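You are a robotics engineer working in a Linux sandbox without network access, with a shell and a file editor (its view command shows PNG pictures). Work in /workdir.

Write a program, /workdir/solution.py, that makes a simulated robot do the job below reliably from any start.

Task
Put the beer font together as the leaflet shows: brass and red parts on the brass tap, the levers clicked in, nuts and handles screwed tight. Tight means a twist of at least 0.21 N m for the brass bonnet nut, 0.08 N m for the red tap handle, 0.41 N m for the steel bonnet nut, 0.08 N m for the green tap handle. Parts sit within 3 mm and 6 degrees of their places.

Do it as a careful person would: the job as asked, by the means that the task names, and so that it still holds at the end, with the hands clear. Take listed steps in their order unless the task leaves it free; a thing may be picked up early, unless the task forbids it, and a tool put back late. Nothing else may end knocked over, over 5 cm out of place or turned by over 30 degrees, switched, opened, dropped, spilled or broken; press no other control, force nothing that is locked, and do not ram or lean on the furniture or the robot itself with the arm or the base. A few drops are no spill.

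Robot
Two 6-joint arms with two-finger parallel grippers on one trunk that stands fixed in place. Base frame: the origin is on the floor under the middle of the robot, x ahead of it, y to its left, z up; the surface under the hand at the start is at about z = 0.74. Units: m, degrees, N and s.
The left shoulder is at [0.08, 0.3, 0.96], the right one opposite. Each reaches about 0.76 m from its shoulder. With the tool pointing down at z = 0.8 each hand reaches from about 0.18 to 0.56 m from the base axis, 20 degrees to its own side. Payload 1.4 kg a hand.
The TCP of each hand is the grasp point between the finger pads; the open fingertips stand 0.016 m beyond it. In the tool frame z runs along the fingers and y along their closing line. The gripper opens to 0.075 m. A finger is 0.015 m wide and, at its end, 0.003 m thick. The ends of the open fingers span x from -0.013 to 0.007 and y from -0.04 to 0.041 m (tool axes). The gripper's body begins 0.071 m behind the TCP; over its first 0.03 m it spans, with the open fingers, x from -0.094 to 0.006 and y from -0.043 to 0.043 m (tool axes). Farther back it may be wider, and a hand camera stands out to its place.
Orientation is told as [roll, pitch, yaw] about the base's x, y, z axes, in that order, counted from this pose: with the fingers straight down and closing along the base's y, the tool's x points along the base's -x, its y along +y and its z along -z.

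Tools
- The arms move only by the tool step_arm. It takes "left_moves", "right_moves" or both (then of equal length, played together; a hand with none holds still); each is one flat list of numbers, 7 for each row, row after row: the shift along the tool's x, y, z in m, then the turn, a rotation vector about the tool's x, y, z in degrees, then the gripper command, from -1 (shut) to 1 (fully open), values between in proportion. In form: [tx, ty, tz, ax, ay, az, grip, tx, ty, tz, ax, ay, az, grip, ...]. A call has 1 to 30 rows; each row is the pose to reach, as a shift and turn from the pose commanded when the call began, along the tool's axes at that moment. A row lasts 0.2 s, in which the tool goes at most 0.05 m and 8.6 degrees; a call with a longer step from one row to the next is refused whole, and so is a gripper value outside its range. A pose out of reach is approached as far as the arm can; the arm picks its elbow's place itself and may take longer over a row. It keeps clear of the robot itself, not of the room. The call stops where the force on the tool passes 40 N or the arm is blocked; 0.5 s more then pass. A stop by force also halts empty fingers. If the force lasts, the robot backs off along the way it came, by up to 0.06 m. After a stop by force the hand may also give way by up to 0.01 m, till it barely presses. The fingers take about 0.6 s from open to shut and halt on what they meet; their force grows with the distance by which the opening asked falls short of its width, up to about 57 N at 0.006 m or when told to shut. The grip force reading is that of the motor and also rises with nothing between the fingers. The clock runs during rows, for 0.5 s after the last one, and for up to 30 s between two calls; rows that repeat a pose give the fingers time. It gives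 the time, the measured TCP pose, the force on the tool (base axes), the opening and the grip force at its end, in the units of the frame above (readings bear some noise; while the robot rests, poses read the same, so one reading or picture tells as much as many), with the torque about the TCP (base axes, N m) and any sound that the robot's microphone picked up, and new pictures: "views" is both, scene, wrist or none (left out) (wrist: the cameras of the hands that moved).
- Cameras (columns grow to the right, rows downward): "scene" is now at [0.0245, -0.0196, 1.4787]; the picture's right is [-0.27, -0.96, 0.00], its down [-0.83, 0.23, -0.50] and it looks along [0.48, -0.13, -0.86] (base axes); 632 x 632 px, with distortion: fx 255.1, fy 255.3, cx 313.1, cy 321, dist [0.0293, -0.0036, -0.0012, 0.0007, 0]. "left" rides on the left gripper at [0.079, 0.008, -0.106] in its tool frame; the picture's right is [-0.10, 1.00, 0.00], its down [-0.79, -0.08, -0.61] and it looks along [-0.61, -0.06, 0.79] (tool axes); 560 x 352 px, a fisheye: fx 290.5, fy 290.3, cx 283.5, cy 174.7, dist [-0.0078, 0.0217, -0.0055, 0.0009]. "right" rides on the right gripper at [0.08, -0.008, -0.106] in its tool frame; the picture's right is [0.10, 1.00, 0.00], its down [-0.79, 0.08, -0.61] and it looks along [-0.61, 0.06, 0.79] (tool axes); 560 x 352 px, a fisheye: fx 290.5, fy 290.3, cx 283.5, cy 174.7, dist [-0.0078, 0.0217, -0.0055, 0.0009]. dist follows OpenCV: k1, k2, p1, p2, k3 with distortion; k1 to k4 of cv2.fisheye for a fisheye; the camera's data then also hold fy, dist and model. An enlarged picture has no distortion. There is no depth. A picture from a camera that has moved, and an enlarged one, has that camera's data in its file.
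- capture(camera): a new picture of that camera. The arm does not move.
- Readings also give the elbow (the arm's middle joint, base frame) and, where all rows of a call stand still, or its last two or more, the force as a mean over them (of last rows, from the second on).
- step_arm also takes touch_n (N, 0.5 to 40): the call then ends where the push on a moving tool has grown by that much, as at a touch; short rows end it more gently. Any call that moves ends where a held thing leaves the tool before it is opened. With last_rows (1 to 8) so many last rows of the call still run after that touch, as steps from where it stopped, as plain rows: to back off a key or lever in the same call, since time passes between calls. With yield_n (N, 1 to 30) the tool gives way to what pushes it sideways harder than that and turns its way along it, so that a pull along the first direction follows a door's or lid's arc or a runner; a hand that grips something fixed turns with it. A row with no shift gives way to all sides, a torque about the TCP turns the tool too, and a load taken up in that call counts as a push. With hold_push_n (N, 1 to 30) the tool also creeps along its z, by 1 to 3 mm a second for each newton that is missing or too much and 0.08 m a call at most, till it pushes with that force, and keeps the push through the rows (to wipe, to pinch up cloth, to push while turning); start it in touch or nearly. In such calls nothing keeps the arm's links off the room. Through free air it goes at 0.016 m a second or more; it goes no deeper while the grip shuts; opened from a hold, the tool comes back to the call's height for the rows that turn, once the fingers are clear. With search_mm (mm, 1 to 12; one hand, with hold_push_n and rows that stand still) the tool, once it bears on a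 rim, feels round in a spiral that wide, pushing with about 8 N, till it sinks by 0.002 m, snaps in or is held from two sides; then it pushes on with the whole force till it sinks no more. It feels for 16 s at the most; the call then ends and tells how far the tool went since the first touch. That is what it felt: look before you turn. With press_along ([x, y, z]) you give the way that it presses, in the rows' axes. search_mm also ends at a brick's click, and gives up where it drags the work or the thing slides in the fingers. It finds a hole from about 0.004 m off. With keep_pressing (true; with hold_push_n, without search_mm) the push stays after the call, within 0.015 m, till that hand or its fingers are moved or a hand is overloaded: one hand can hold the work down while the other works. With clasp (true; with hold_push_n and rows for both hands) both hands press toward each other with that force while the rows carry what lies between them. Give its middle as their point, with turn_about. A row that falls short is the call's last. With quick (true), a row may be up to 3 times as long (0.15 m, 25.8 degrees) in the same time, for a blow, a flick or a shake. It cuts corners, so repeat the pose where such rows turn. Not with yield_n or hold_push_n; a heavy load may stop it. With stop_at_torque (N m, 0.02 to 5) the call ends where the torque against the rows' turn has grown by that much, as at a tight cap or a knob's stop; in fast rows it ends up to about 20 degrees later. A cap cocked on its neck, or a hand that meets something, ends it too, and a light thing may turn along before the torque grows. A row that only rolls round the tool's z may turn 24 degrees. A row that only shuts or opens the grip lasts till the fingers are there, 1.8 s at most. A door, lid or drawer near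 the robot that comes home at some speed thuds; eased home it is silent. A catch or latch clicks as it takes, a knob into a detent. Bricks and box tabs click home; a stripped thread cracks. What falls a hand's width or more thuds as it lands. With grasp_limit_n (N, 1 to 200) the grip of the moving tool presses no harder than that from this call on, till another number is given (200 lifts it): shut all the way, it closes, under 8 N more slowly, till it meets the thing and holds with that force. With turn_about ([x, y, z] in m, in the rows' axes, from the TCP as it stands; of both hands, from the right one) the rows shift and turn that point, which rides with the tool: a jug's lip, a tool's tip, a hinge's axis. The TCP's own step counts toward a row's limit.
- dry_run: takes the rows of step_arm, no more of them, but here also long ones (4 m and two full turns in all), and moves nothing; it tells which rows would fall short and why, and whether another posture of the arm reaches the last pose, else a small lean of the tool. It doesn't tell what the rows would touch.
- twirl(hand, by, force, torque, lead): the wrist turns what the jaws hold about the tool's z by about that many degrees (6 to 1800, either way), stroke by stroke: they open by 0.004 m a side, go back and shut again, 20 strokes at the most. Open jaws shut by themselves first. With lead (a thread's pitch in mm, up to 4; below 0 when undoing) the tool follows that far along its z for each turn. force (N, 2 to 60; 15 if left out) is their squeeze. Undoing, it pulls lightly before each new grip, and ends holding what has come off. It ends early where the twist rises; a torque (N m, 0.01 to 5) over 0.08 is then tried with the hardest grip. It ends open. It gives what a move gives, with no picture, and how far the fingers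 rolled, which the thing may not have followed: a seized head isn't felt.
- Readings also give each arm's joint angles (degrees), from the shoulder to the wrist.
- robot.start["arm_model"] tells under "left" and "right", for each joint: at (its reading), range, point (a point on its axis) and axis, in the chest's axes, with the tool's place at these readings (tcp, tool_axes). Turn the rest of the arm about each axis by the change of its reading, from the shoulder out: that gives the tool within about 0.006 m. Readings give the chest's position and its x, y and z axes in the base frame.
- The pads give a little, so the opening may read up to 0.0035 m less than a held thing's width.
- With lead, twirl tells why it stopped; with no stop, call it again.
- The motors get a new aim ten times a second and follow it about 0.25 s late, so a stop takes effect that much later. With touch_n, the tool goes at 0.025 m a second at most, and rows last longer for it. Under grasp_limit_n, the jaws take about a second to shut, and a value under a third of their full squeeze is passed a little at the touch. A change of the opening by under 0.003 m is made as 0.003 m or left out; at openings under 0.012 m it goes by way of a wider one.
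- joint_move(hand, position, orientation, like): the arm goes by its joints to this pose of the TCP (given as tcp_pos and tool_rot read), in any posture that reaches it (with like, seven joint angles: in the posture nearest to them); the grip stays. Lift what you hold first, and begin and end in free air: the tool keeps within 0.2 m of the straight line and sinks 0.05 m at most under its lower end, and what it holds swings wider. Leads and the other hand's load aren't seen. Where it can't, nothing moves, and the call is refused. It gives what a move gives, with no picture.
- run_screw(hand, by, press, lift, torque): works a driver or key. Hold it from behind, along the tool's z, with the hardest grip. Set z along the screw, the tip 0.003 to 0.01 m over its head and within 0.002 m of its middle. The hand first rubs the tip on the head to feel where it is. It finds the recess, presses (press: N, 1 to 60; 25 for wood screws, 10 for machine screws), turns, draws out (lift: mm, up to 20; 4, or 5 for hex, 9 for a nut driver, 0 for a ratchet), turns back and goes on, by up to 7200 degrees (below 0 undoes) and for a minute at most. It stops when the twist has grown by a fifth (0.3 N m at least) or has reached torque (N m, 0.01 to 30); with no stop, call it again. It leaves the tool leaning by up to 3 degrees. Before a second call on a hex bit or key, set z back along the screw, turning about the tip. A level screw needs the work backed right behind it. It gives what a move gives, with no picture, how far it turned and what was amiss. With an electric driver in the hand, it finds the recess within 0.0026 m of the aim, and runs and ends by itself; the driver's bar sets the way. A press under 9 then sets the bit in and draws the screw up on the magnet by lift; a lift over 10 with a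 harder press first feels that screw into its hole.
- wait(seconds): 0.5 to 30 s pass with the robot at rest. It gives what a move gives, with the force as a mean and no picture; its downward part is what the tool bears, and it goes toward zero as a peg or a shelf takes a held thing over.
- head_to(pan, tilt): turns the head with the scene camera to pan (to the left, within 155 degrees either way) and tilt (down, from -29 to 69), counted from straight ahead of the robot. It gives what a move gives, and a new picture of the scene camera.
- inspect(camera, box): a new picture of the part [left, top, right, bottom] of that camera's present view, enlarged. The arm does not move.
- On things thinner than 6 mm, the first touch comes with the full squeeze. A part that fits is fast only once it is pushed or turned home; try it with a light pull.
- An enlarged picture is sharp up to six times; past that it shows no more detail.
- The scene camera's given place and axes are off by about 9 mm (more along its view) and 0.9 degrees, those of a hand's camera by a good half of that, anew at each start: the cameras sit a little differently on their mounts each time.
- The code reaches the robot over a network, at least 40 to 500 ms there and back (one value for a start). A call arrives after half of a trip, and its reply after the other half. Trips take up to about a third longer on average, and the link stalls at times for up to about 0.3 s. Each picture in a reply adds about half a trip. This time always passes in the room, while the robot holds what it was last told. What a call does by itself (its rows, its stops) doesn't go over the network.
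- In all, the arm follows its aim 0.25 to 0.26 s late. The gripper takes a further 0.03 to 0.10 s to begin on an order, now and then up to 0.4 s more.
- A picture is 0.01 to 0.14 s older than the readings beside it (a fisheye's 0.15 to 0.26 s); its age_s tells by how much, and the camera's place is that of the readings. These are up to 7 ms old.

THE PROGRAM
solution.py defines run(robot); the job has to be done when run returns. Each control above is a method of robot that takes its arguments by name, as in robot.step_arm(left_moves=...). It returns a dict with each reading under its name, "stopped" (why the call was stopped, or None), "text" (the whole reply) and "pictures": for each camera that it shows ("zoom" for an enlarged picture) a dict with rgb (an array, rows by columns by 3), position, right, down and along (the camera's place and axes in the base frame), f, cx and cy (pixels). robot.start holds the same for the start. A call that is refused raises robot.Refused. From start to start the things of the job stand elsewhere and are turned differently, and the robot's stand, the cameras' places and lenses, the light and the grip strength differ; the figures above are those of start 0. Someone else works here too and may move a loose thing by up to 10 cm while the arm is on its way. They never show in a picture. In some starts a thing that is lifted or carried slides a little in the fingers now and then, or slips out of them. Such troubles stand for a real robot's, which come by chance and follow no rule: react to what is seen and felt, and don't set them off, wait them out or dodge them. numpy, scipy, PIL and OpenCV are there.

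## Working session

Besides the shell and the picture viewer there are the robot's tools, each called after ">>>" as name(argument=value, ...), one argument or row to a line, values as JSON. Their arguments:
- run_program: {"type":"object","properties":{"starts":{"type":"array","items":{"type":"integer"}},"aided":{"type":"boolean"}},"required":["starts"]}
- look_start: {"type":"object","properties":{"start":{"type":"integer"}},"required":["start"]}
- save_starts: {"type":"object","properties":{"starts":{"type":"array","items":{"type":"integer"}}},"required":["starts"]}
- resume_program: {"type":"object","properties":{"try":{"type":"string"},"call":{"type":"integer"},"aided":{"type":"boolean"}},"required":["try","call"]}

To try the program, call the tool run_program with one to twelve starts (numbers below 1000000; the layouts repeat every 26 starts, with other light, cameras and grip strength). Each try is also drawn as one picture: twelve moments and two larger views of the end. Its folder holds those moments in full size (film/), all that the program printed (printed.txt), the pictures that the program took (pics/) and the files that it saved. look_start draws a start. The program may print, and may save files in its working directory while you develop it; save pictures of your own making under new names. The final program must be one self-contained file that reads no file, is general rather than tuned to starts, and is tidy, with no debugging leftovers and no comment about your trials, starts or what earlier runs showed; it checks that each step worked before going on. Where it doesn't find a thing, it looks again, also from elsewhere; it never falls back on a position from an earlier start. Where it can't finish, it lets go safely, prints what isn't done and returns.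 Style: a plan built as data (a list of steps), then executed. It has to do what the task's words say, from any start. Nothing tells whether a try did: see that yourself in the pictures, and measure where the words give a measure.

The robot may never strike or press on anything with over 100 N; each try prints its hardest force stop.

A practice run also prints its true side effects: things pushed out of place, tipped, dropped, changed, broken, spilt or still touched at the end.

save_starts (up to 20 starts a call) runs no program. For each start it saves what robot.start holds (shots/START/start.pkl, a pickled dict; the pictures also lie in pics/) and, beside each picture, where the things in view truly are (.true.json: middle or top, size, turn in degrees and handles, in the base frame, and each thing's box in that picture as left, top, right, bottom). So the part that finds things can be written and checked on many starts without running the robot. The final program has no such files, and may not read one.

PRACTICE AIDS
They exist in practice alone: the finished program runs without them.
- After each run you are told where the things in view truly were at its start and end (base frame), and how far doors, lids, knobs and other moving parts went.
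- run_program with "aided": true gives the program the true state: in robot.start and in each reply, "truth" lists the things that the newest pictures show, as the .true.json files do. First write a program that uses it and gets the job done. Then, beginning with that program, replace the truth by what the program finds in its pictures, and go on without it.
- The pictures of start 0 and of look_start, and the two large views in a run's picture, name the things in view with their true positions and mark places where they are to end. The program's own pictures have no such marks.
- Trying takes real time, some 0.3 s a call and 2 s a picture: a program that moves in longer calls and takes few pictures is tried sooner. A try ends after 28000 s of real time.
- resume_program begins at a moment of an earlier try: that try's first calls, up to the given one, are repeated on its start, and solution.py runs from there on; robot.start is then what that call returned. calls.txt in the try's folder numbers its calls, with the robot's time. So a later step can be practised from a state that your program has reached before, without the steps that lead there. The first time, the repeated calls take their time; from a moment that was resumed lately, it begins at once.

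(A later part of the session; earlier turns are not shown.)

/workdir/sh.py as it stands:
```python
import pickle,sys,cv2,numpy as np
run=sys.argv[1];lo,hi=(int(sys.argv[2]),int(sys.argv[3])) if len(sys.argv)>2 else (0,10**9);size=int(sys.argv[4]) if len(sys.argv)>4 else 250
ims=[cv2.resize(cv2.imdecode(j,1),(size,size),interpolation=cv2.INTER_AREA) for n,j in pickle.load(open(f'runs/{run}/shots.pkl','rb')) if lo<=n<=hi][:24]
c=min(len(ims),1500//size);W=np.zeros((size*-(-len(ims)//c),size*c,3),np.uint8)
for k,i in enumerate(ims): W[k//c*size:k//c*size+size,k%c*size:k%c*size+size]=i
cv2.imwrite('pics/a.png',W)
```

>>> resume_program(
  try="029_start0",
  call=91,
  aided=true,
)

```text
start 0: the program ran to its end; ended at 333 s after 181 calls; force stops 0; side effects: bf brass lever is still touched; picture: runs/030_start0/film.png
truly, at the start (base frame, m): white bearing ring middle [0.328, 0.184, 0.767], turned 79.0 degrees; brass collar middle [0.313, 0.025, 0.745], turned 40.0 degrees; red beer badge middle [0.432, 0.171, 0.797], turned -86.0 degrees; white bearing ring middle [0.42, -0.368, 0.767], turned 93.0 degrees; steel collar middle [0.272, -0.469, 0.745], turned -36.0 degrees; green beer badge middle [0.509, -0.449, 0.797], turned -93.0 degrees; brass tap lever middle [0.538, 0.062, 0.746], turned 10.0 degrees; brass bonnet nut middle [0.346, 0.3, 0.749], turned -43.0 degrees; red tap handle middle [0.535, 0.22, 0.752], turned 13.0 degrees; steel tap lever middle [0.326, -0.475, 0.746], turned -112.0 degrees; steel bonnet nut middle [0.305, -0.027, 0.749], turned -13.0 degrees; green tap handle middle [0.355, -0.199, 0.752], turned -176.0 degrees; steel parts holder middle [0.42, -0.373, 0.757], turned -87.0 degrees; red badge holder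 middle [0.43, 0.2, 0.755], turned -86.0 degrees; brass parts holder middle [0.327, 0.179, 0.757], turned -101.0 degrees; green badge holder middle [0.511, -0.419, 0.755], turned -93.0 degrees
truly, at the end (base frame, m): white bearing ring middle [0.328, 0.184, 0.767], turned 79.0 degrees; brass collar middle [0.313, 0.025, 0.745], turned 40.0 degrees; red beer badge middle [0.56, -0.028, 1.017], turned -90.0 degrees; white bearing ring middle [0.42, -0.368, 0.767], turned 93.0 degrees; green beer badge middle [0.564, -0.152, 1.017], turned -90.0 degrees; brass tap lever middle [0.478, -0.028, 0.985], turned 95.0 degrees; brass bonnet nut middle [0.346, 0.3, 0.749], turned -43.0 degrees; red tap handle middle [0.535, 0.22, 0.752], turned 13.0 degrees; steel bonnet nut middle [0.305, -0.027, 0.749], turned -13.0 degrees; green tap handle middle [0.355, -0.199, 0.752], turned -176.0 degrees; red badge holder middle [0.43, 0.2, 0.755], turned -86.0 degrees; brass parts holder middle [0.327, 0.179, 0.757], turned -101.0 degrees; steel parts holder middle [0.42, -0.373, 0.757], turned -87.0 degrees
[272] fit the brass lever: the arm did not get there: out of reach
[272] Not done: fit the brass lever; fit the brass tap's ring; fit the brass nut; screw the brass nut; fit the brass collar; fit the red handle; screw the red handle; fit
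```

```bash
cd /workdir; cut -c1-190 runs/030_start0/notes.txt | grep -v "fit register\|fit look_at"; python sh.py 030_start0 0 175
```

```text
[91] STEP 1 fit the red badge clock 115.5 cpu 0
[91]   way red badge right tap m 1.15 w 61 at [436.6 177.  797.5] take head 4 lean 63 side -0 leave head 1 lean 60 side 0
[95]     settle miss [-0.1 -0.4 -1.2] lead [-0.   0.6 -0.7  0.1  0.4 -0.1]
[97]     fit spot_on_bench 0.57 d [-1.   1.5 -1.1] r [-0.   0.2  0.4] 0.2s
[99]     settle miss [ 0.4 -0.1 -0.5] lead [-0.   0.1  0.2 -0.7 -0.1 -0.4]
[100]     squeeze 30 gap 60.7 F [0.5 1.2 0.9] head 4 lean 63 side -0
[104]   spotter head -70 lean 90 side 0
[107]     fit observe 0.45 d [ 2.3  0.2 -0.1] r [ 0.4 -1.5  0.5] 0.3s
[107]   seen [-6.5 -0.9 22.4] tilt [5.1 0.1] err [3.7 0.1 3.6] F [-0.2  1.1  0. ] gap 60.7 true [0.558, -0.029, 1.056] yaw -90.0 tilt 3
[108]     settle miss [-0.9  0.  -0. ] lead [-0.1 -0.1  0.  -0.6  0.1 -0.2]
[112]     settle miss [ 0.5 -0.7  1. ] lead [ 0.1 -0.  -0.3  0.2  0.1  0.1]
[115]     fit observe 0.45 d [-1.3  0.  -0.4] r [-0.3 -0.5  0.4] 0.3s
[115]   seen [ 1.2 -0.8  4.2] tilt [-0.1  0.4] err [ 2.4 -0.   3.1] F [-0.7  0.4 -1.7] gap 60.7 true [0.562, -0.029, 1.039] yaw -90.0 tilt 2
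[119]     settle miss [-0.3 -0.2  0.8] lead [-0.  -0.1 -0.1 -0.  -0.1 -0.2]
[122]     fit observe 0.48 d [-0.4 -0.1 -0.1] r [-0.2 -0.2  0.3] 0.3s
[122]   seen [-0.4 -0.2  5.3] tilt [ 0.2 -0.4] err [ 2.2 -0.2  3.8] F [-0.6  0.4 -0.6] gap 60.7 true [0.561, -0.029, 1.039] yaw -91.0 tilt 2
[126]     fit observe 0.45 d [-0.5 -0.  -0.1] r [-0.3 -0.6 -0.7] 0.2s
[126]   seen [-1.1 -1.1 -6. ] tilt [ 0.5 -0.3] err [ 1.8 -1.1  3.8] F [ 1.6  0.8 -0.1] gap 60.7 true [0.56, -0.029, 1.028] yaw -91.0 tilt 2
[130]     fit observe 0.31 d [3.2 0.2 0.2] r [ 0.8 -0.  -0.2] 0.3s
[130]   seen [ -2.7  -0.4 -16.4] tilt [ 3.5 -0.6] err [ 5.  -0.8  4.4] F [0.5 1.3 0.6] gap 60.7 true [0.561, -0.029, 1.017] yaw -90.0 tilt 3
[135]     fit height_on_tap 0.48 d [ 0.8 -0.2 -0.4] r [ 1.  -2.5  0. ] 0.3s
[135]   on tap -16.9 (-16.5) score 0.48 true [0.56, -0.028, 1.017] yaw -90.0 tilt 4
[135] STEP 2 fit the green badge clock 167.9 cpu 5
[135]   way green badge right tap m 1.20 w 61 at [ 521.9 -442.4  797.5] take head 0 lean 50 side -0 leave head 1 lean 50 side 0
[137]     settle miss [-0.1 -0.4  1.6] lead [-0.   0.2  0.2 -0.6 -0.2 -0.2]
[139]     fit spot_on_bench 0.50 d [-3.1  1.2 -1.5] r [ 0.  -2.7 -2.1] 0.3s
[141]     settle miss [0.2 0.4 0. ] lead [ 0.  -0.4  0.4 -0.5  0.3  0.4]
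[143]     fit spot_on_bench 0.49 d [ 0.2 -0.1  0.1] r [-0.  -0.7  0.2] 0.3s
[145]     settle miss [-0.2  0.5  0.1] lead [ 0.1  0.1  0.  -0.3 -0.1  0.2]
[146]     squeeze 30 gap 60.7 F [-0.3  0.5  0.9] head -2 lean 53 side 0
[150]   spotter head -70 lean 77 side -0
[153]     fit observe 0.40 d [ 0.9 -0.2 -0.2] r [-0.6 -3.2  0.1] 0.3s
[153]   seen [-0.9 -1.8 21. ] tilt [6.4 2.8] err [2.8 1.  3.2] F [0.1 0.4 0. ] gap 60.7 true [0.564, -0.152, 1.055] yaw -90.0 tilt 5
[157]     settle miss [-0.2 -0.3  0.1] lead [ 0.1  0.1 -0.2 -0.2  0.2 -0.1]
[161]     settle miss [1.1 0.1 0.5] lead [ 0.  -0.1 -0.1 -0.1  0.   0. ]
[164]     fit observe 0.44 d [0.2 0.  0.1] r [-0.1 -2.4  1.5] 0.3s
[164]   seen [ 1.9 -1.2  4.6] tilt [1.1 0.2] err [ 3.1 -0.1  3.6] F [-0.7 -0.3 -1.3] gap 60.7 true [0.562, -0.153, 1.039] yaw -91.0 tilt 3
[168]     settle miss [ 0.4 -0.3  0.6] lead [ 0.1  0.3 -0.4  0.2  0.5  0.3]
[171]     fit observe 0.48 d [ 0.4 -0.1  0.5] r [-0.6 -4.1 -1.3] 0.2s
[171]   seen [ 1.8 -1.3  5.2] tilt [-2.6  0.2] err [ 3.8 -1.1  4.7] F [-0.4  0.5  0. ] gap 60.7 true [0.561, -0.153, 1.039] yaw -93.0 tilt 4
[174]     settle miss [-0.1  0.1  0. ] lead [-0.   0.3 -0.3  0.3 -0.3 -0.3]
[177]     fit observe 0.48 d [-0.6  0.   0.2] r [ 0.3 -0.3 -0.4] 0.3s
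[177]   seen [-0.5  2.1  3.5] tilt [ 0.1 -0.5] err [2.9 0.8 4.3] F [-1.1  0.8 -0.9] gap 60.7 true [0.56, -0.15, 1.037] yaw -91.0 tilt 2
[181]     settle miss [-1.5  0.  -1.8] lead [-0.   0.2 -0.7  0.   0.1  0.1]
[184]     fit observe 0.48 d [ 1.4  0.  -0.3] r [-0.5 -0.3 -0.1] 0.2s
[184]   seen [-1.4 -0.8  1. ] tilt [0.1 0.6] err [4.1 0.1 3.2] F [ 0.   0.9 -1.1] gap 60.7 true [0.56, -0.153, 1.035] yaw -90.0 tilt 1
[188]     fit observe 0.47 d [-2.6 -0.   0.4] r [0.6 0.8 1. ] 0.2s
[188]   seen [ 2.  -0.2 -2.4] tilt [-2.5 -0.5] err [1.7 1.  4.1] F [ 0.4  0.6 -0.2] gap 60.7 true [0.561, -0.152, 1.031] yaw -90.0 tilt 2
[192]     fit observe 0.45 d [-5.1  0.1  0.6] r [-0.2  1.8 -0.7] 0.2s
[192]   seen [ 2.6  0.1 -3. ] tilt [-3.2 -0.2] err [-3.3 -0.2  5.1] F [-1.8 -0.9 -1.1] gap 60.7 true [0.561, -0.152, 1.03] yaw -91.0 tilt 2
[196]     fit observe 0.51 d [-0.9  0.1  0. ] r [ 0.1  1.8 -1.6] 0.2s
[196]   seen [  1.6   0.9 -13.2] tilt [-0.8  0.2] err [-4.   1.8  5.8] F [-1.  -0.1 -0.3] gap 60.7 true [0.562, -0.152, 1.02] yaw -91.0 tilt 1
[201]     fit observe 0.41 d [ 2.6  0.1 -0.5] r [-0.3 -0.4 -0.6] 0.2s
[201]   seen [  0.7   0.2 -16.1] tilt [ 1.5 -0.2] err [-1.3  1.2  5.7] F [-1.1  0.3 -0.6] gap 60.7 true [0.563, -0.153, 1.017] yaw -90.0 tilt 2
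[206]     fit height_on_tap 0.49 d [ 0.2 -0.4 -0.6] r [-0.1  3.4  0. ] 0.3s
[206]   on tap -17.1 (-16.5) score 0.49 true [0.564, -0.152, 1.017] yaw -90.0 tilt 3
[206] STEP 3 fit the brass lever clock 240.3 cpu 13
[206]   way brass lever left REGRASP m 0.80 w 14 at [544.1  69.1 745.6] take head -63 lean 37 side 0 leave head 12 lean 38 side 0
[209]     settle miss [-1.4 -0.1  0.9] lead [-0.   0.3 -0.5  0.1  0.2  0.2]
[211]     fit spot_on_bench 0.47 d [-2.  -0.2 -0.2] r [ 0.2  0.1 -0.3] 0.1s
[211]     fit spot_on_bench 0.16 d [ 0.8 -1.2  0.5] r [ 2.6  1.3 -2.6] 0.1s
[211]     fit spot_on_bench 0.16 d [-2.8  2.9 -1.3] r [ 1.4  0.7 -8. ] 0.1s
[212]     settle miss [ 0.3 -0.5  0.2] lead [ 0.   0.3 -0.4  0.3  0.5  0.2]
[213]     squeeze 45 gap 13.2 F [0.  0.8 0.6] head -63 lean 37 side 0
[216]     settle miss [0.4 0.4 0.5] lead [ 0.   0.1 -0.1 -0.6  0.1  0.3]
[219]   way brass lever left tap m 1.16 w 8 at [429.8 313.2 746.4] take head 12 lean 4 side 0 leave head -70 lean 90 side 0
[221]     settle miss [-0.3 -0.   1.8] lead [-0.1  0.4 -0.2 -0.  -0.3 -0.4]
[223]     fit spot_on_bench 0.73 d [2.  0.9 0.2] r [-0.1  0.6 -3.3] 0.1s
[223]     fit spot_on_bench 0.37 d [1.2 0.7 0.1] r [-0.   0.  -4.8] 0.1s
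[223]     fit spot_on_bench 0.43 d [1.4 0.8 0.1] r [-0.5  2.4 -4.4] 0.1s
[226]     settle miss [ 0.4  0.2 -0.7] lead [ 0.1 -0.2  0.1 -0.1  0.2 -0.3]
[227]     squeeze 45 gap 7.7 F [-0.2  0.  -0.1] head 8 lean 5 side 0
[231]   spotter head 20 lean 77 side 0
[234]     fit observe 0.56 d [ 0.1  0.1 -0.1] r [-0.8 -0.5  0. ] 0.1s
[234]   seen [ 0.1 -1.7 18.1] tilt [ 0.4 -0.8] err [-0.4  0.6  2.7] F [ 0.3 -0.5  0.2] gap 7.4 true [0.478, -0.03, 1.021] yaw 94.0 tilt 1
[237]     settle miss [ 0.  -0.1 -0.3] lead [-0.  -0.1 -0.3  0.1 -0.1  0.4]
[241]     settle miss [ 0.2  0.8 -0.2] lead [-0.1  0.3 -0.2 -0.6 -0.4  0.1]
[244]     fit observe 0.54 d [ 0.1 -0.5 -0.2] r [ 2.4  0.9 -0. ] 0.1s
[244]   seen [-0.9 -1.2  2.9] tilt [ 0.5 -0. ] err [-2.  -0.6  1.9] F [-0.7  0.1 -0.5] gap 7.4 true [0.477, -0.029, 1.006] yaw 95.0 tilt 0
[248]     settle miss [ 0.3 -0.2  0.2] lead [ 0.  -0.3  0.2 -0.2  0.2 -0.1]
[251]     fit observe 0.52 d [-0.1  0.4 -0.5] r [1.2 0.2 0. ] 0.1s
[251]   seen [ 0.7 -0.   3.2] tilt [-0.3  0. ] err [-1.7 -0.2  1.2] F [-0.4 -0.3 -0.8] gap 7.4 true [0.478, -0.028, 1.006] yaw 94.0 tilt 1
[255]     fit observe 0.56 d [-0.6  1.8 -0.7] r [ 3.1  1.1 -0. ] 0.1s
[255]   seen [ 0.   1.5 -1.9] tilt [ 0.2 -0.4] err [-1.   2.5  1.9] F [ 0.2 -0.5  0.5] gap 7.4 true [0.478, -0.026, 1.001] yaw 95.0 tilt 0
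[259]     fit observe 0.51 d [ 0.2 -0.5 -0.1] r [ 2.1  0.6 -0. ] 0.1s
[259]   seen [-0.2  0.5 -5.6] tilt [-0.2 -0.3] err [-2.6  0.6 -0.3] F [ 2.5 -4.8 -2.3] gap 7.4 true [0.477, -0.027, 0.997] yaw 95.0 tilt 1
[262]   !! step_arm heard: snap
[265]     fit observe 0.48 d [-0.3  0.6  0.4] r [0.8 0.5 0. ] 0.1s
[265]   seen [ -0.7   4.7 -13.2] tilt [ 2.5 -8.2] err [-1.9  2.   0.8] F [-1.7  1.8 -1.6] gap 7.4 true [0.478, -0.028, 0.985] yaw 95.0 tilt 0
[270]     fit observe 0.37 d [ 0.1 -0.6  1.7] r [1.4 0.7 0. ] 0.1s
[270]   seen [ -1.2   3.8 -10.5] tilt [ 3.  -7.2] err [-1.9  0.1  0.9] F [ 3.4 -3.8  0.1] gap 7.4 true [0.478, -0.028, 0.985] yaw 95.0 tilt 0
[271]   !! step_arm left hand out of reach, approached as far as the arm can: row 4 (row 4: joint 4 at its end (1 is at the shoulder); short by 0.004 m and 3.0 degrees)
[272] fit the brass lever: the arm did not get there: out of reach
[272] Not done: fit the brass lever; fit the brass tap's ring; fit the brass nut; screw the brass nut; fit the brass collar; fit the red handle; screw the red handle; fit the steel lever; fi
[272] END clock 333.1 cpu 20
```

View /workdir/pics/a.png

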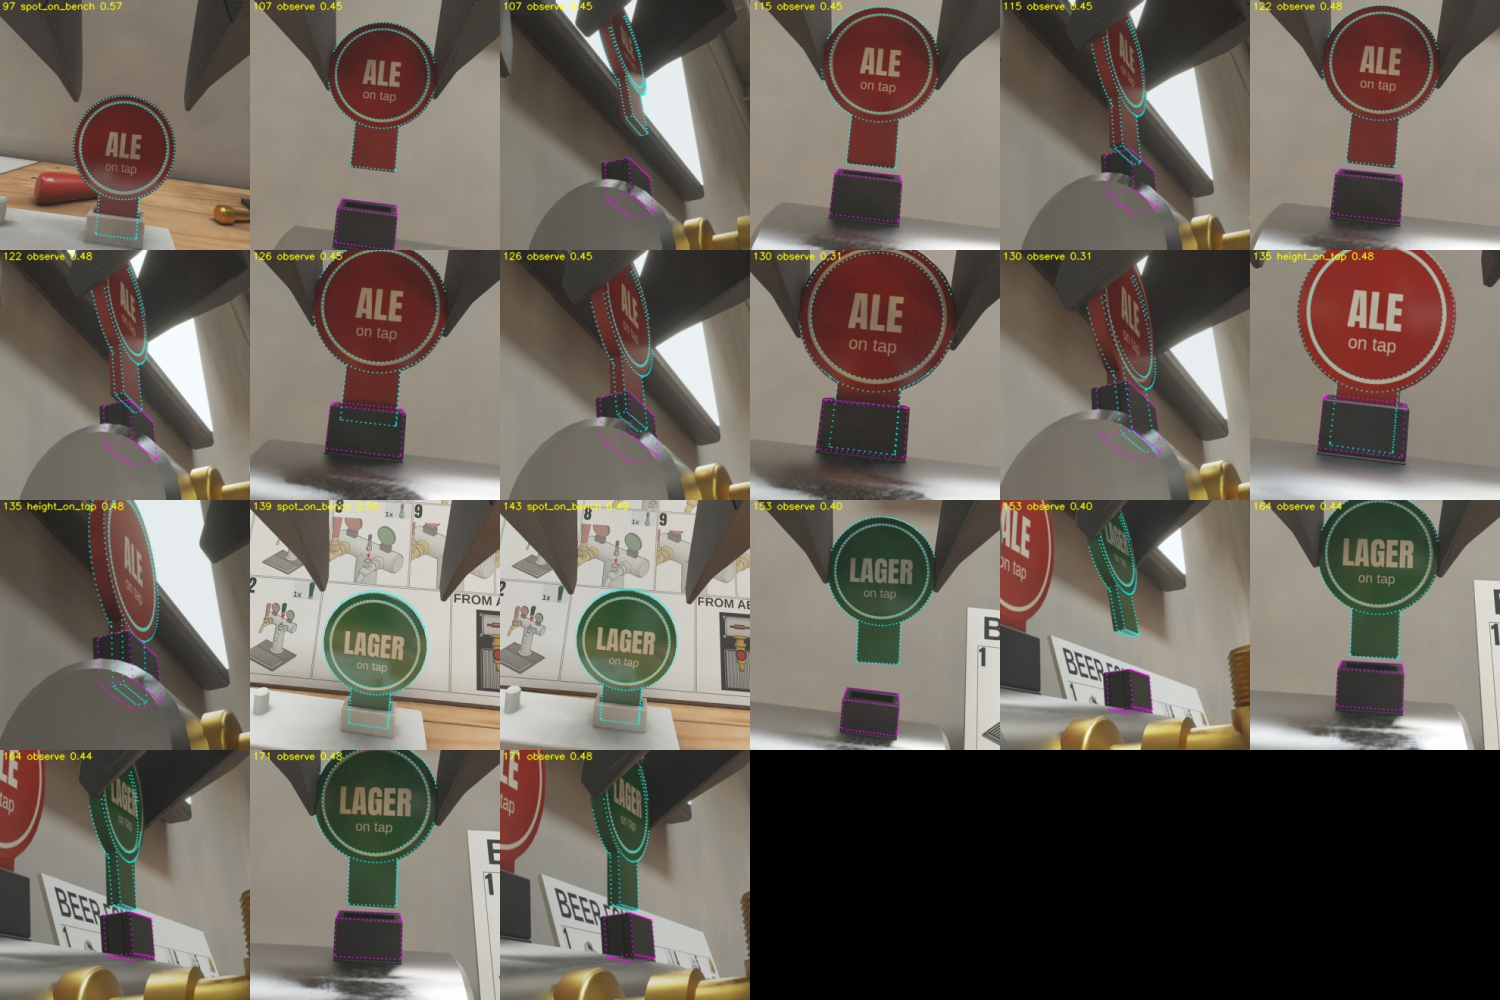

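```bash
cd /workdir && wc -l src/*.py dev.py && cat src/h_job.py
```

```text
   258 src/a_core.py
   128 src/b_calib.py
   324 src/c_motion.py
   240 src/d_vision.py
    44 src/e_models.py
   246 src/f_scene.py
   262 src/g_plan.py
   493 src/h_job.py
   109 dev.py
  2104 total


# ---------------------------------------------------------------------------------------------- the job

PARKED = {'left': pose([0.25, 0.55, 1.0], tool_axes(50 * DEG, 0)), 'right': pose([0.25, -0.55, 1.0], tool_axes(-50 * DEG, 0))}
FINE = (1.2 * MM, 0.5 * MM, 0.2 * MM)
ATTEMPTS = 6


def across(view, point):
    """Axes at a point whose z is a camera's line of sight."""
    return along(point, point - view.position)[:3, :3]


@dataclass
class Hold:
    """A part in a hand. Error is where the hand is seen to be at the tap, less where it is reckoned to be."""
    part: Part
    way: Way
    held: np.ndarray
    error: np.ndarray

    @property
    def frame(self):
        return shifted(self.way.hand.tool @ self.held, self.error)

    @property
    def load(self):
        points = apply(self.held, SKINS[self.part.kind][::3])
        return np.c_[points, np.zeros(len(points))]

    def tool_for(self, frame, rise=0.0):
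        return shifted(frame @ inverse(self.held), UP * rise - self.error)


class Job:
    """The steps of the plan, and what they share."""

    def __init__(self, robot):
        self.link = Link(robot)
        self.calibration = Calibration({side: Arm(robot.start, side) for side in PARKED})
        self.hands = [Hand(self.link, side, self.calibration) for side in PARKED]
        self.scene, self.head, self.hold, self.calibrated = Scene(), None, None, False

    # ------------------------------------------------------------------ moving about

    def other(self, hand):
        return self.hands[hand is self.hands[0]]

    def busy(self, hand):
        return self.hold is not None and self.hold.way.hand is hand

    def make_room(self, hand, tools):
        """Park the other arm if it is near any of these poses."""
        other = self.other(hand)
        with_it, without = (hand.clearance(tools, hand.gap, solids) for solids in (other.solids(), []))
        if (with_it < np.minimum(without, 25 * MM)).any() and not self.busy(other):
            self.park(other)

    def travel(self, hand, goal, solids=None, margin=15 * MM):
        """Take a hand, with what it holds, along a free way to a pose."""
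        other = self.other(hand)
        solids = self.scene.solids() if solids is None else solids
        load = self.hold.load if self.busy(hand) else None
        way = hand.route(goal, hand.gap, solids + other.solids(), load, margin)
        if way is None and not self.busy(other) and not self.parked(other):
            way = other.route(PARKED[other.side], other.gap, self.scene.solids() + hand.solids())
            if way is not None:
                unhindered(other.follow(way))
                way = hand.route(goal, hand.gap, solids + other.solids(), load, margin)
        if way is None:
            way = hand.route(goal, hand.gap, solids + other.solids(), load, margin / 2)
        if way is None:
            raise Trouble('there is no free way')
        unhindered(hand.follow(way))

    def parked(self, hand):
        return np.linalg.norm((hand.tool - PARKED[hand.side])[:3, 3]) < 40 * MM

    def park(self, *hands):
        for hand in hands:
            if not self.parked(hand):
                self.travel(hand, PARKED[hand.side])

    # ------------------------------------------------------------------ getting to know the bench

    def prepare(self):
        """Find the font, calibrate both arms against the grain of the bench, and find the parts."""
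        scene = self.scene
        if self.head is None:
            for hand in self.hands:
                hand.move(shifted(hand.tool, UP * 0.08), 0.04)
                hand.move(PARKED[hand.side], 0.04)
            self.head = Head(self.link, self.calibration)
        scene.find_font(self.head)
        scene.map_bench(self.head, 1 * MM)
        solids = scene.solids() + [block(scene.font, (-250, -600, 0), (200, 600, 105))]
        for hand in self.hands:
            self.sight_bench_from(hand, calibration_poses(hand, scene, solids + self.other(hand).solids(), 16), solids)
        if self.calibration.fit(self.head.lens.told) > 0.8:
            self.calibration.sights.clear()
            raise Trouble('the pictures of the hands and of the head disagree')
        self.calibrated = True
        scene.find_font(self.head)
        scene.survey(self.head)

    def sight_bench_from(self, hand, tools, solids, wanted=9):
        """Collect sights of the bench from the first of some poses, the nearest each time, and from further ones if need be."""
        waiting, spare, count = list(tools[:wanted]), list(tools[wanted:]), 0
        while waiting:
            tool = waiting.pop(int(np.argmin(abs(hand.joints(np.array(waiting)) - hand.q).sum(1))))
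            self.travel(hand, tool, solids, 25 * MM)
            self.link.pause()
            view = hand.look()
            sight = sight_bench(self.scene.bench, view)
            if sight:
                self.calibration.sights.append((hand.side, hand.q, view, *sight))
                count += 1
            elif spare:
                waiting.append(spare.pop(0))
        self.travel(hand, PARKED[hand.side], solids, 25 * MM)
        if count < 6:
            raise Trouble(f'the {hand.side} camera sees too little of the bench')

    # ------------------------------------------------------------------ on the bench

    def spot_on_bench(self, hand, part, frame):
        """The pose of a part that lies under a hand, near a guess, and how well it fits the picture."""
        self.link.pause()
        middle = MIDDLES[part.kind]
        view = hand.look(apply(frame, middle), 0.025 + middle[2])
        ray = unit(apply(frame, middle) - view.position)
        side = unit(np.cross(UP, ray))
        up = np.cross(ray, side)
        deep = np.array([1, 1, 0.2]) * up
        ways = [np.r_[3.5 * MM * side, 0, 0, 0], np.r_[3 * MM * deep / (deep @ up), 0, 0, 0]]
        if part.kind == 'badge' or frame[2, 2] < 0.7:
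            ways += [np.r_[0, 0, 0, 3 * DEG * UP], np.r_[0, 0, 0, 2 * DEG * frame[:3, 1]]]
        guesses = [frame]
        if part.kind == 'lever':
            guesses += [turned(frame, apply(frame, middle), rotation(np.pi * axis)) for axis in (UP, frame[:3, 0])]
        fits = [fit([view], part.shape, guess, ways, middle, (2 * MM, 0.8 * MM, 0.25 * MM), cover=self.scene.things([part])) for guess in guesses]
        return max(fits, key=lambda item: item[1] + 0.03 * (item is fits[0]))

    def take(self, part, way):
        """Pick a part up. Returns False if it turns out to lie otherwise than the way was planned for."""
        hand, grip, source = way.hand, way.grip, way.source
        rise = HOVER * upward(source @ grip.tool)
        hand.open(grip.opening)
        self.make_room(hand, shifted(source @ grip.tool, [0 * rise, rise]))
        self.travel(hand, shifted(source @ grip.tool, rise))
        for _ in range(3):
            hand.settle(shifted(source @ grip.tool, rise), 2 * MM)
            frame, score = self.spot_on_bench(hand, part, source)
            if score < 0.28:
                self.scene.refuted.append((part, part.middle))
                raise Trouble('it is not where it was seen')
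            if frame[:3, 2] @ source[:3, 2] < 0.9:
                part.frame = rested(part.kind, frame, hand.camera(hand.tool)[:3, 3], solids_of(self.scene.supports()))
                return False
            change, source = np.linalg.norm(apply(frame, grip.tool[:3, 3]) - apply(source, grip.tool[:3, 3])), frame
            if change < 4 * MM:
                break
        hand.move(source @ grip.tool, 8 * MM)
        hand.settle(source @ grip.tool, 0.8 * MM, 2)
        hand.squeeze(FITTINGS[part.kind].squeeze)
        if abs(hand.gap - grip.width) > 5 * MM:
            raise Trouble('the fingers did not close on it')
        held = shifted(inverse(grip.tool), (inverse(hand.tool) @ source @ grip.tool)[:3, 3] * [1, 0, 1])
        way.source, part.frame, self.hold = source, None, Hold(part, way, held, np.zeros(3))
        hand.move(shifted(hand.tool, UP * 40 * MM), 8 * MM)
        self.check_hold()
        return True

    def check_hold(self):
        hold = self.hold
        if abs(hold.way.hand.gap - hold.way.grip.width) > 5 * MM:
            self.hold = None
            raise Trouble('it slipped from the fingers')

    def look_at_hold(self, view, size=1.0):
        """Find out how the part sits between the fingers; size scales how far it may have slid and swung."""
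        hold, tool = self.hold, self.hold.way.hand.tool
        ways = freedom((1.5 * size, 0.4, 1.5 * size), (0.7, 3 * size, 0.7), tool[:3, :3])
        frame, score = fit([view], hold.part.shape, tool @ hold.held, ways, UP * hold.way.grip.tool[2, 3], FINE)
        hold.held = inverse(tool) @ frame
        return score

    def lay_down(self, frame):
        """Set the held part down on the bench in a pose."""
        hold = self.hold
        hand, part = hold.way.hand, hold.part
        hold.error = np.zeros(3)
        goal = hold.tool_for(frame, 0.5 * MM)
        above = shifted(goal, UP * HOVER)
        self.make_room(hand, np.array([goal, above]))
        self.travel(hand, above)
        hand.settle(above, 1.5 * MM)
        self.check_hold()
        hand.move(goal, 6 * MM)
        hand.open(hold.way.grip.opening)
        part.frame, self.hold = frame, None
        hand.move(shifted(hand.tool, HOVER * upward(hand.tool)), 10 * MM)

    # ------------------------------------------------------------------ at the tap

    def post_spotter(self, hand, part, frame):
        """Bring the idle hand's camera to bear on a part at the tap. Returns that hand, or the head if it can't."""
        spotter, scene = self.other(hand), self.scene
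        marks = apply(frame, SKINS[part.kind])
        marks = marks[marks[:, 2] < frame[2, 3] + 25 * MM]
        point = scene.mount(part)[:3, 3] + UP * FITTINGS[part.kind].entry
        tool = spotter_pose(spotter, hand, point, marks, scene.solids_round(part), scene.solids())
        if tool is None:
            return self.head
        if not np.allclose(tool, spotter.tool):
            self.travel(spotter, tool, margin=20 * MM)
        return spotter

    def register(self, view, part, frame, size=3.0):
        """Shift a picture's camera till the tap appears where it is reckoned to be; the part, at a pose, covers some of it."""
        mount, cover = self.scene.mount(part), [(part.shape, frame)] + self.scene.fixtures()[:1]
        ways = freedom((size, size, 0), axes=across(view, mount[:3, 3]))
        found, score = fit([view], self.scene.stack(part), mount, ways, blurs=(0.6 * size * MM, 0.6 * MM, 0.2 * MM), cover=cover, pull=0.002)
        if score < 0.2:
            raise Trouble('the tap is not clearly in sight')
        view.shift((mount - found)[:3, 3])
        return (mount - found)[:3, 3]

    def focus(self, part, frame):
        """The middle and the half size of what a picture of a part at the tap has to show."""
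        low = self.scene.mount(part)[:3, 3] - UP * 22 * MM
        high = frame[:3, 3] + UP * max(min(2 * MIDDLES[part.kind][2], 60 * MM), low[2] + 60 * MM - frame[2, 3])
        return (low + high) / 2, 0.5 * (high - low)[2] + 12 * MM

    def observe(self, spotter, size=1.0):
        """See where the held part is against the tap, with the hand's own camera and the spotter's."""
        hold, scene = self.hold, self.scene
        hand, part = hold.way.hand, hold.part
        self.link.pause()
        self.check_hold()
        own, side = (eye.look(*self.focus(part, hold.frame)) for eye in (hand, spotter))
        self.look_at_hold(own, size)
        own.shift(hold.error)
        hold.error = hold.error + self.register(own, part, hold.frame, 1.5 * size)
        screens = hand.screens(shifted(hand.tool, hold.error))
        side.screens = screens
        self.register(side, part, hold.frame)
        side.screens = screens
        hole = UP * FITTINGS[part.kind].hole
        ways = np.r_[freedom((0.4, 0.4, 1.5 * size), axes=across(own, hold.frame[:3, 3])), freedom(turn=(1.5, 1.5, 1.5 * (part.kind == 'badge')))]
        frame, score = fit([own, side], part.shape, hold.frame, ways, hole, FINE, cover=[(scene.stack(part), scene.mount(part))])
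        if score < 0.2:
            raise Trouble('it is not clearly seen in the hand')
        hold.error = hold.error + apply(frame, hole) - apply(hold.frame, hole)
        hold.held = inverse(shifted(hand.tool, hold.error)) @ frame
        return inverse(hold.way.target) @ frame

    def line_up(self, spotter, height, within):
        """Bring the held part upright over the tap at a height."""
        hold = self.hold
        hand, hole = hold.way.hand, UP * FITTINGS[hold.part.kind].hole
        for _ in range(4):
            goal = hold.tool_for(hold.way.target, height)
            hand.move(goal, 4 * MM)
            hand.settle(goal, 0.4 * MM)
            seen = self.observe(spotter)
            if np.linalg.norm(apply(seen, hole)[:2]) < within and seen[2, 2] > np.cos(2.5 * DEG):
                return

    def thread_on(self, spotter):
        """Lower the held part till it has entered, lining it up anew whenever it is held up."""
        hold = self.hold
        hand, fitting = hold.way.hand, FITTINGS[hold.part.kind]
        for attempt in range(4):
            self.line_up(spotter, fitting.entry + 3.5 * MM, 0.7 * MM)
            hand.move(hold.tool_for(hold.way.target, fitting.entry - 5 * MM), 2 * MM)
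            if self.observe(spotter)[2, 3] < fitting.entry - 2.5 * MM:
                return
            hand.press(wiggle(2, 2 + attempt))
            if self.observe(spotter)[2, 3] < fitting.entry - 2.5 * MM:
                return
        raise Trouble('it does not go on')

    def click_in(self, heard):
        """Push the held lever home till it snaps; heard is how many sounds there were before it went in."""
        for force in (6, 10, 14, 18, 22):
            if len(self.link.sounds) > heard:
                return
            self.hold.way.hand.press(wiggle(force, 1.5))
        if len(self.link.sounds) == heard:
            raise Trouble('it does not click in')

    def put_on(self):
        """Carry the held part to its tap, put it on, let go and see that it is there."""
        hold = self.hold
        hand, part, target, fitting = hold.way.hand, hold.part, hold.way.target, FITTINGS[hold.part.kind]
        ready = hold.tool_for(target, fitting.ready)
        self.make_room(hand, np.array([ready, hold.tool_for(target, fitting.release) @ RETREAT]))
        self.travel(hand, shifted(ready, UP * 8 * MM))
        hand.move(ready)
        self.check_hold()
        spotter = self.post_spotter(hand, part, hold.frame)
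        self.observe(spotter, 2)
        goal = hold.tool_for(target, fitting.ready - 5 * MM)
        hand.move(goal, 4 * MM)
        hand.settle(goal)
        self.thread_on(spotter)
        heard = len(self.link.sounds)
        hand.move(hold.tool_for(target, fitting.release), 4 * MM)
        if part.kind == 'lever':
            self.click_in(heard)
        for attempt in range(3):
            height = self.observe(spotter)[2, 3]
            if height < fitting.release + 1.5 * MM:
                break
            hand.move(hold.tool_for(target, fitting.release), 2 * MM)
            hand.press(wiggle(2, 2 + attempt))
        else:
            raise Trouble('it does not go all the way on')
        hand.open(hold.way.grip.width + 16 * MM)
        rest = fitting.release if (part.kind, part.tap) in THREADS else fitting.seat
        part.frame, self.hold = shifted(target, UP * rest), None
        hand.move(hand.tool @ RETREAT, 10 * MM)
        self.confirm(part, [hand, spotter], rest)

    def height_on_tap(self, part, eyes, height):
        """How high a part that should sit at some height on its tap is seen there, and how well it fits the pictures."""
        scene, views = self.scene, []
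        frame = shifted(scene.mount(part), UP * height)
        self.link.pause()
        for eye in eyes:
            views.append(eye.look(*self.focus(part, frame)))
            views[-1].screens += [screen for hand in self.hands if hand is not eye for screen in hand.screens(hand.tool)]
            self.register(views[-1], part, frame)
        found, score = fit(views, part.shape, frame, freedom((0.4, 0.4, 2), (1.5, 1.5, 0)), blurs=FINE, cover=[(scene.stack(part), scene.mount(part))])
        return (found - scene.mount(part))[2, 3], score

    def confirm(self, part, eyes, height):
        seen, score = self.height_on_tap(part, eyes, height)
        if score < 0.25 or abs(seen - height) > 1.8 * MM:
            raise Trouble('it is not seen in its place')
        part.frame, part.fitted = shifted(self.scene.mount(part), UP * height), True

    def fit(self, kind, tap):
        """Put a part on its tap, if need be by way of a spot on the bench where it can be gripped anew."""
        part = self.scene.parts[kind, tap]
        for _ in range(5):
            if part.frame is None:
                raise Trouble('it is not found')
            way = Planner(self.hands, self.scene, part).way()
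            if not self.take(part, way):
                continue
            if way.to_tap:
                return self.put_on()
            self.lay_down(way.target)
        raise Trouble('there is no good grip on it')

    # ------------------------------------------------------------------ screwing

    def screw(self, kind, tap):
        part, scene = self.scene.parts[kind, tap], self.scene
        fitting, thread, mount = FITTINGS[kind], THREADS[kind, tap], scene.mount(part)[:3, 3]
        hand, held, headings = stroke_plan(self.hands, scene, part)
        arc = pose(part.frame[:3, 3], about(2, headings)) @ held
        hand.open(thread.width + 22 * MM)
        self.make_room(hand, arc)
        self.travel(hand, arc[-1] @ RETREAT)
        hand.move(arc[-1], 10 * MM)
        rows, shifts, leads = [], [], []
        for way in (arc[-1:], arc[::-2], arc[:1]):
            unhindered(hand.follow(way, hand.lead))
            if len(way) == 1:
                hand.settle(way[0])
                self.link.pause()
                view = hand.look(*self.focus(part, part.frame))
                rows.append(across(view, mount).T[:2])
                shifts.append(rows[-1] @ self.register_whole(view, part))
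                leads.append(hand.lead)
        error = np.linalg.lstsq(np.concatenate(rows + [0.2 * np.eye(3)]), np.concatenate(shifts + [np.zeros(3)]), rcond=None)[0]
        arc, lead, centre = shifted(arc, -error), np.mean(leads, 0), mount - error
        hand.open(thread.width + 12 * MM)
        start, drift, angle = part.frame[2, 3] - mount[2], np.zeros(3), 0.0
        pitch = (fitting.release - fitting.seat) / thread.turns
        for count in range(int(2.5 * thread.turns * 2 * np.pi / np.ptp(headings)) + 4):
            sunk = min(pitch * angle / (2 * np.pi), start - fitting.seat)
            unhindered(hand.follow(shifted(arc[:1], -UP * sunk), lead))
            hand.squeeze(thread.squeeze)
            if abs(hand.gap - thread.width) > 5 * MM:
                raise Trouble('the fingers did not close on it')
            share = np.linspace(0, 1, len(arc))[:, None]
            stroke = shifted(arc, share * drift - UP * (sunk + share * pitch * np.ptp(headings) / (2 * np.pi) + (count < 2) * 1.5 * MM))
            stop = hand.follow(stroke[1:], lead, stop_at_torque=thread.stop)
            reached = np.abs(wrap(np.arctan2(-hand.tool[0, 1], hand.tool[1, 1]) - headings)).argmin()
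            angle += headings[0] - headings[reached]
            force = hand.reading('contact_force') * [1, 1, count >= 2]
            if not stop and np.linalg.norm(force) > 3:
                drift += 0.8 * hand.arm.jacobian(hand.q[None])[0, :3] @ hand.give(force)[0]
            hand.open(thread.width + 12 * MM)
            unhindered(hand.follow(shifted(np.r_[arc[:reached + 1][::-3], arc[:1]], -UP * sunk), lead))
            if stop and self.tighten(hand, thread, shifted(arc[0], -UP * sunk), centre, lead, drift / np.ptp(headings)):
                break
        else:
            raise Trouble('it does not get tight')
        hand.move(hand.tool @ RETREAT, 10 * MM)
        self.confirm(part, [hand], fitting.seat)

    def register_whole(self, view, part):
        """By how much a picture's camera is off, judged from the tap with a part on it."""
        mount = self.scene.mount(part)
        shape = self.scene.stack(part) + raised(part.shape, (part.frame - mount)[2, 3] / MM)
        found, score = fit([view], shape, mount, freedom((3, 3, 0), axes=across(view, mount[:3, 3])), blurs=(2 * MM, 0.6 * MM, 0.2 * MM), pull=0.002)
        if score < 0.2:
            raise Trouble('the tap is not clearly in sight')
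        return (mount - found)[:3, 3]

    def tighten(self, hand, thread, tool, centre, lead, drift):
        """Turn on in small steps with a firm grip, reading the twist after each. Returns whether the part is tight."""
        hand.squeeze(thread.final_squeeze)
        twists = []
        for angle in np.radians(range(3, 40, 3)):
            goal = shifted(turned(tool, centre, about(2, -angle)), angle * drift)
            unhindered(hand.follow([goal] * 3, lead))
            twists.append((hand.reading('wrist_torque') + np.cross(hand.tool[:3, 3] - centre, hand.reading('contact_force')))[2])
            if len(twists) > 1 and min(twists[-2:]) > 0.9 * thread.aim and twists[-1] > thread.aim:
                break
        hand.open(thread.width + 14 * MM)
        unhindered(hand.follow(turned(tool, centre, about(2, np.linspace(-angle, 0, 5))), lead))
        return np.mean(twists[-2:]) > 0.95 * thread.aim or np.median(twists[-5:]) > 1.25 * thread.needed + 0.1

    # ------------------------------------------------------------------ the whole

    def finish(self):
        self.park(*self.hands)

    def let_go(self):
        """Put back what a hand holds and take both hands away."""
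        if self.hold is not None:
            hand, fitting = self.hold.way.hand, FITTINGS[self.hold.part.kind]
            below = (self.hold.way.target - self.hold.frame)[:3, 3] + UP * fitting.ready
            if np.linalg.norm(below[:2]) < 15 * MM and below[2] > 0:
                hand.move(shifted(hand.tool, UP * below[2]), 4 * MM)
            self.lay_down(self.hold.way.source)
        for hand in self.hands:
            if hand.grip == -1:
                hand.open(hand.gap + 16 * MM)
            if self.scene.font is not None and hand.clearance(hand.tool[None], hand.gap, self.scene.solids())[0] < 15 * MM:
                hand.move(hand.tool @ RETREAT, 10 * MM)
        self.park(*self.hands)

    def recover(self):
        with contextlib.suppress(Trouble, self.link.robot.Refused):
            self.let_go()
        if self.calibrated:
            self.scene.survey(self.head)

    def execute(self, plan):
        for done, (action, *arguments) in enumerate(plan):
            for _ in range(ATTEMPTS):
                try:
                    getattr(self, action)(*arguments)
                    break
                except (Trouble, self.link.robot.Refused) as trouble:
                    print(f'{describe(action, *arguments)}: {trouble}')
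                    self.recover()
            else:
                print('Not done: ' + '; '.join(describe(*step) for step in plan[done:]))
                return
        print('The beer font is put together.')


def wiggle(down, sideways):
    """Forces that push down while they circle twice."""
    angles = np.linspace(0, 4 * np.pi, 9)
    return [(0, 0, -down)] + list(np.c_[sideways * np.cos(angles), sideways * np.sin(angles), np.full(9, -down)]) + [(0, 0, -down)]


def describe(action, *part):
    return f'{action} the {Part(*part)}' if part else action


TAP_STEPS = [('fit', 'lever'), ('fit', 'ring'), ('fit', 'nut'), ('screw', 'nut'), ('fit', 'collar'), ('fit', 'handle'), ('screw', 'handle')]
PLAN = [
    ('prepare',),
    ('fit', 'badge', 'brass'),
    ('fit', 'badge', 'steel'),
    *[(action, kind, tap) for tap in ('brass', 'steel') for action, kind in TAP_STEPS],
    ('finish',),
]


def run(robot):
    Job(robot).execute(PLAN)
```

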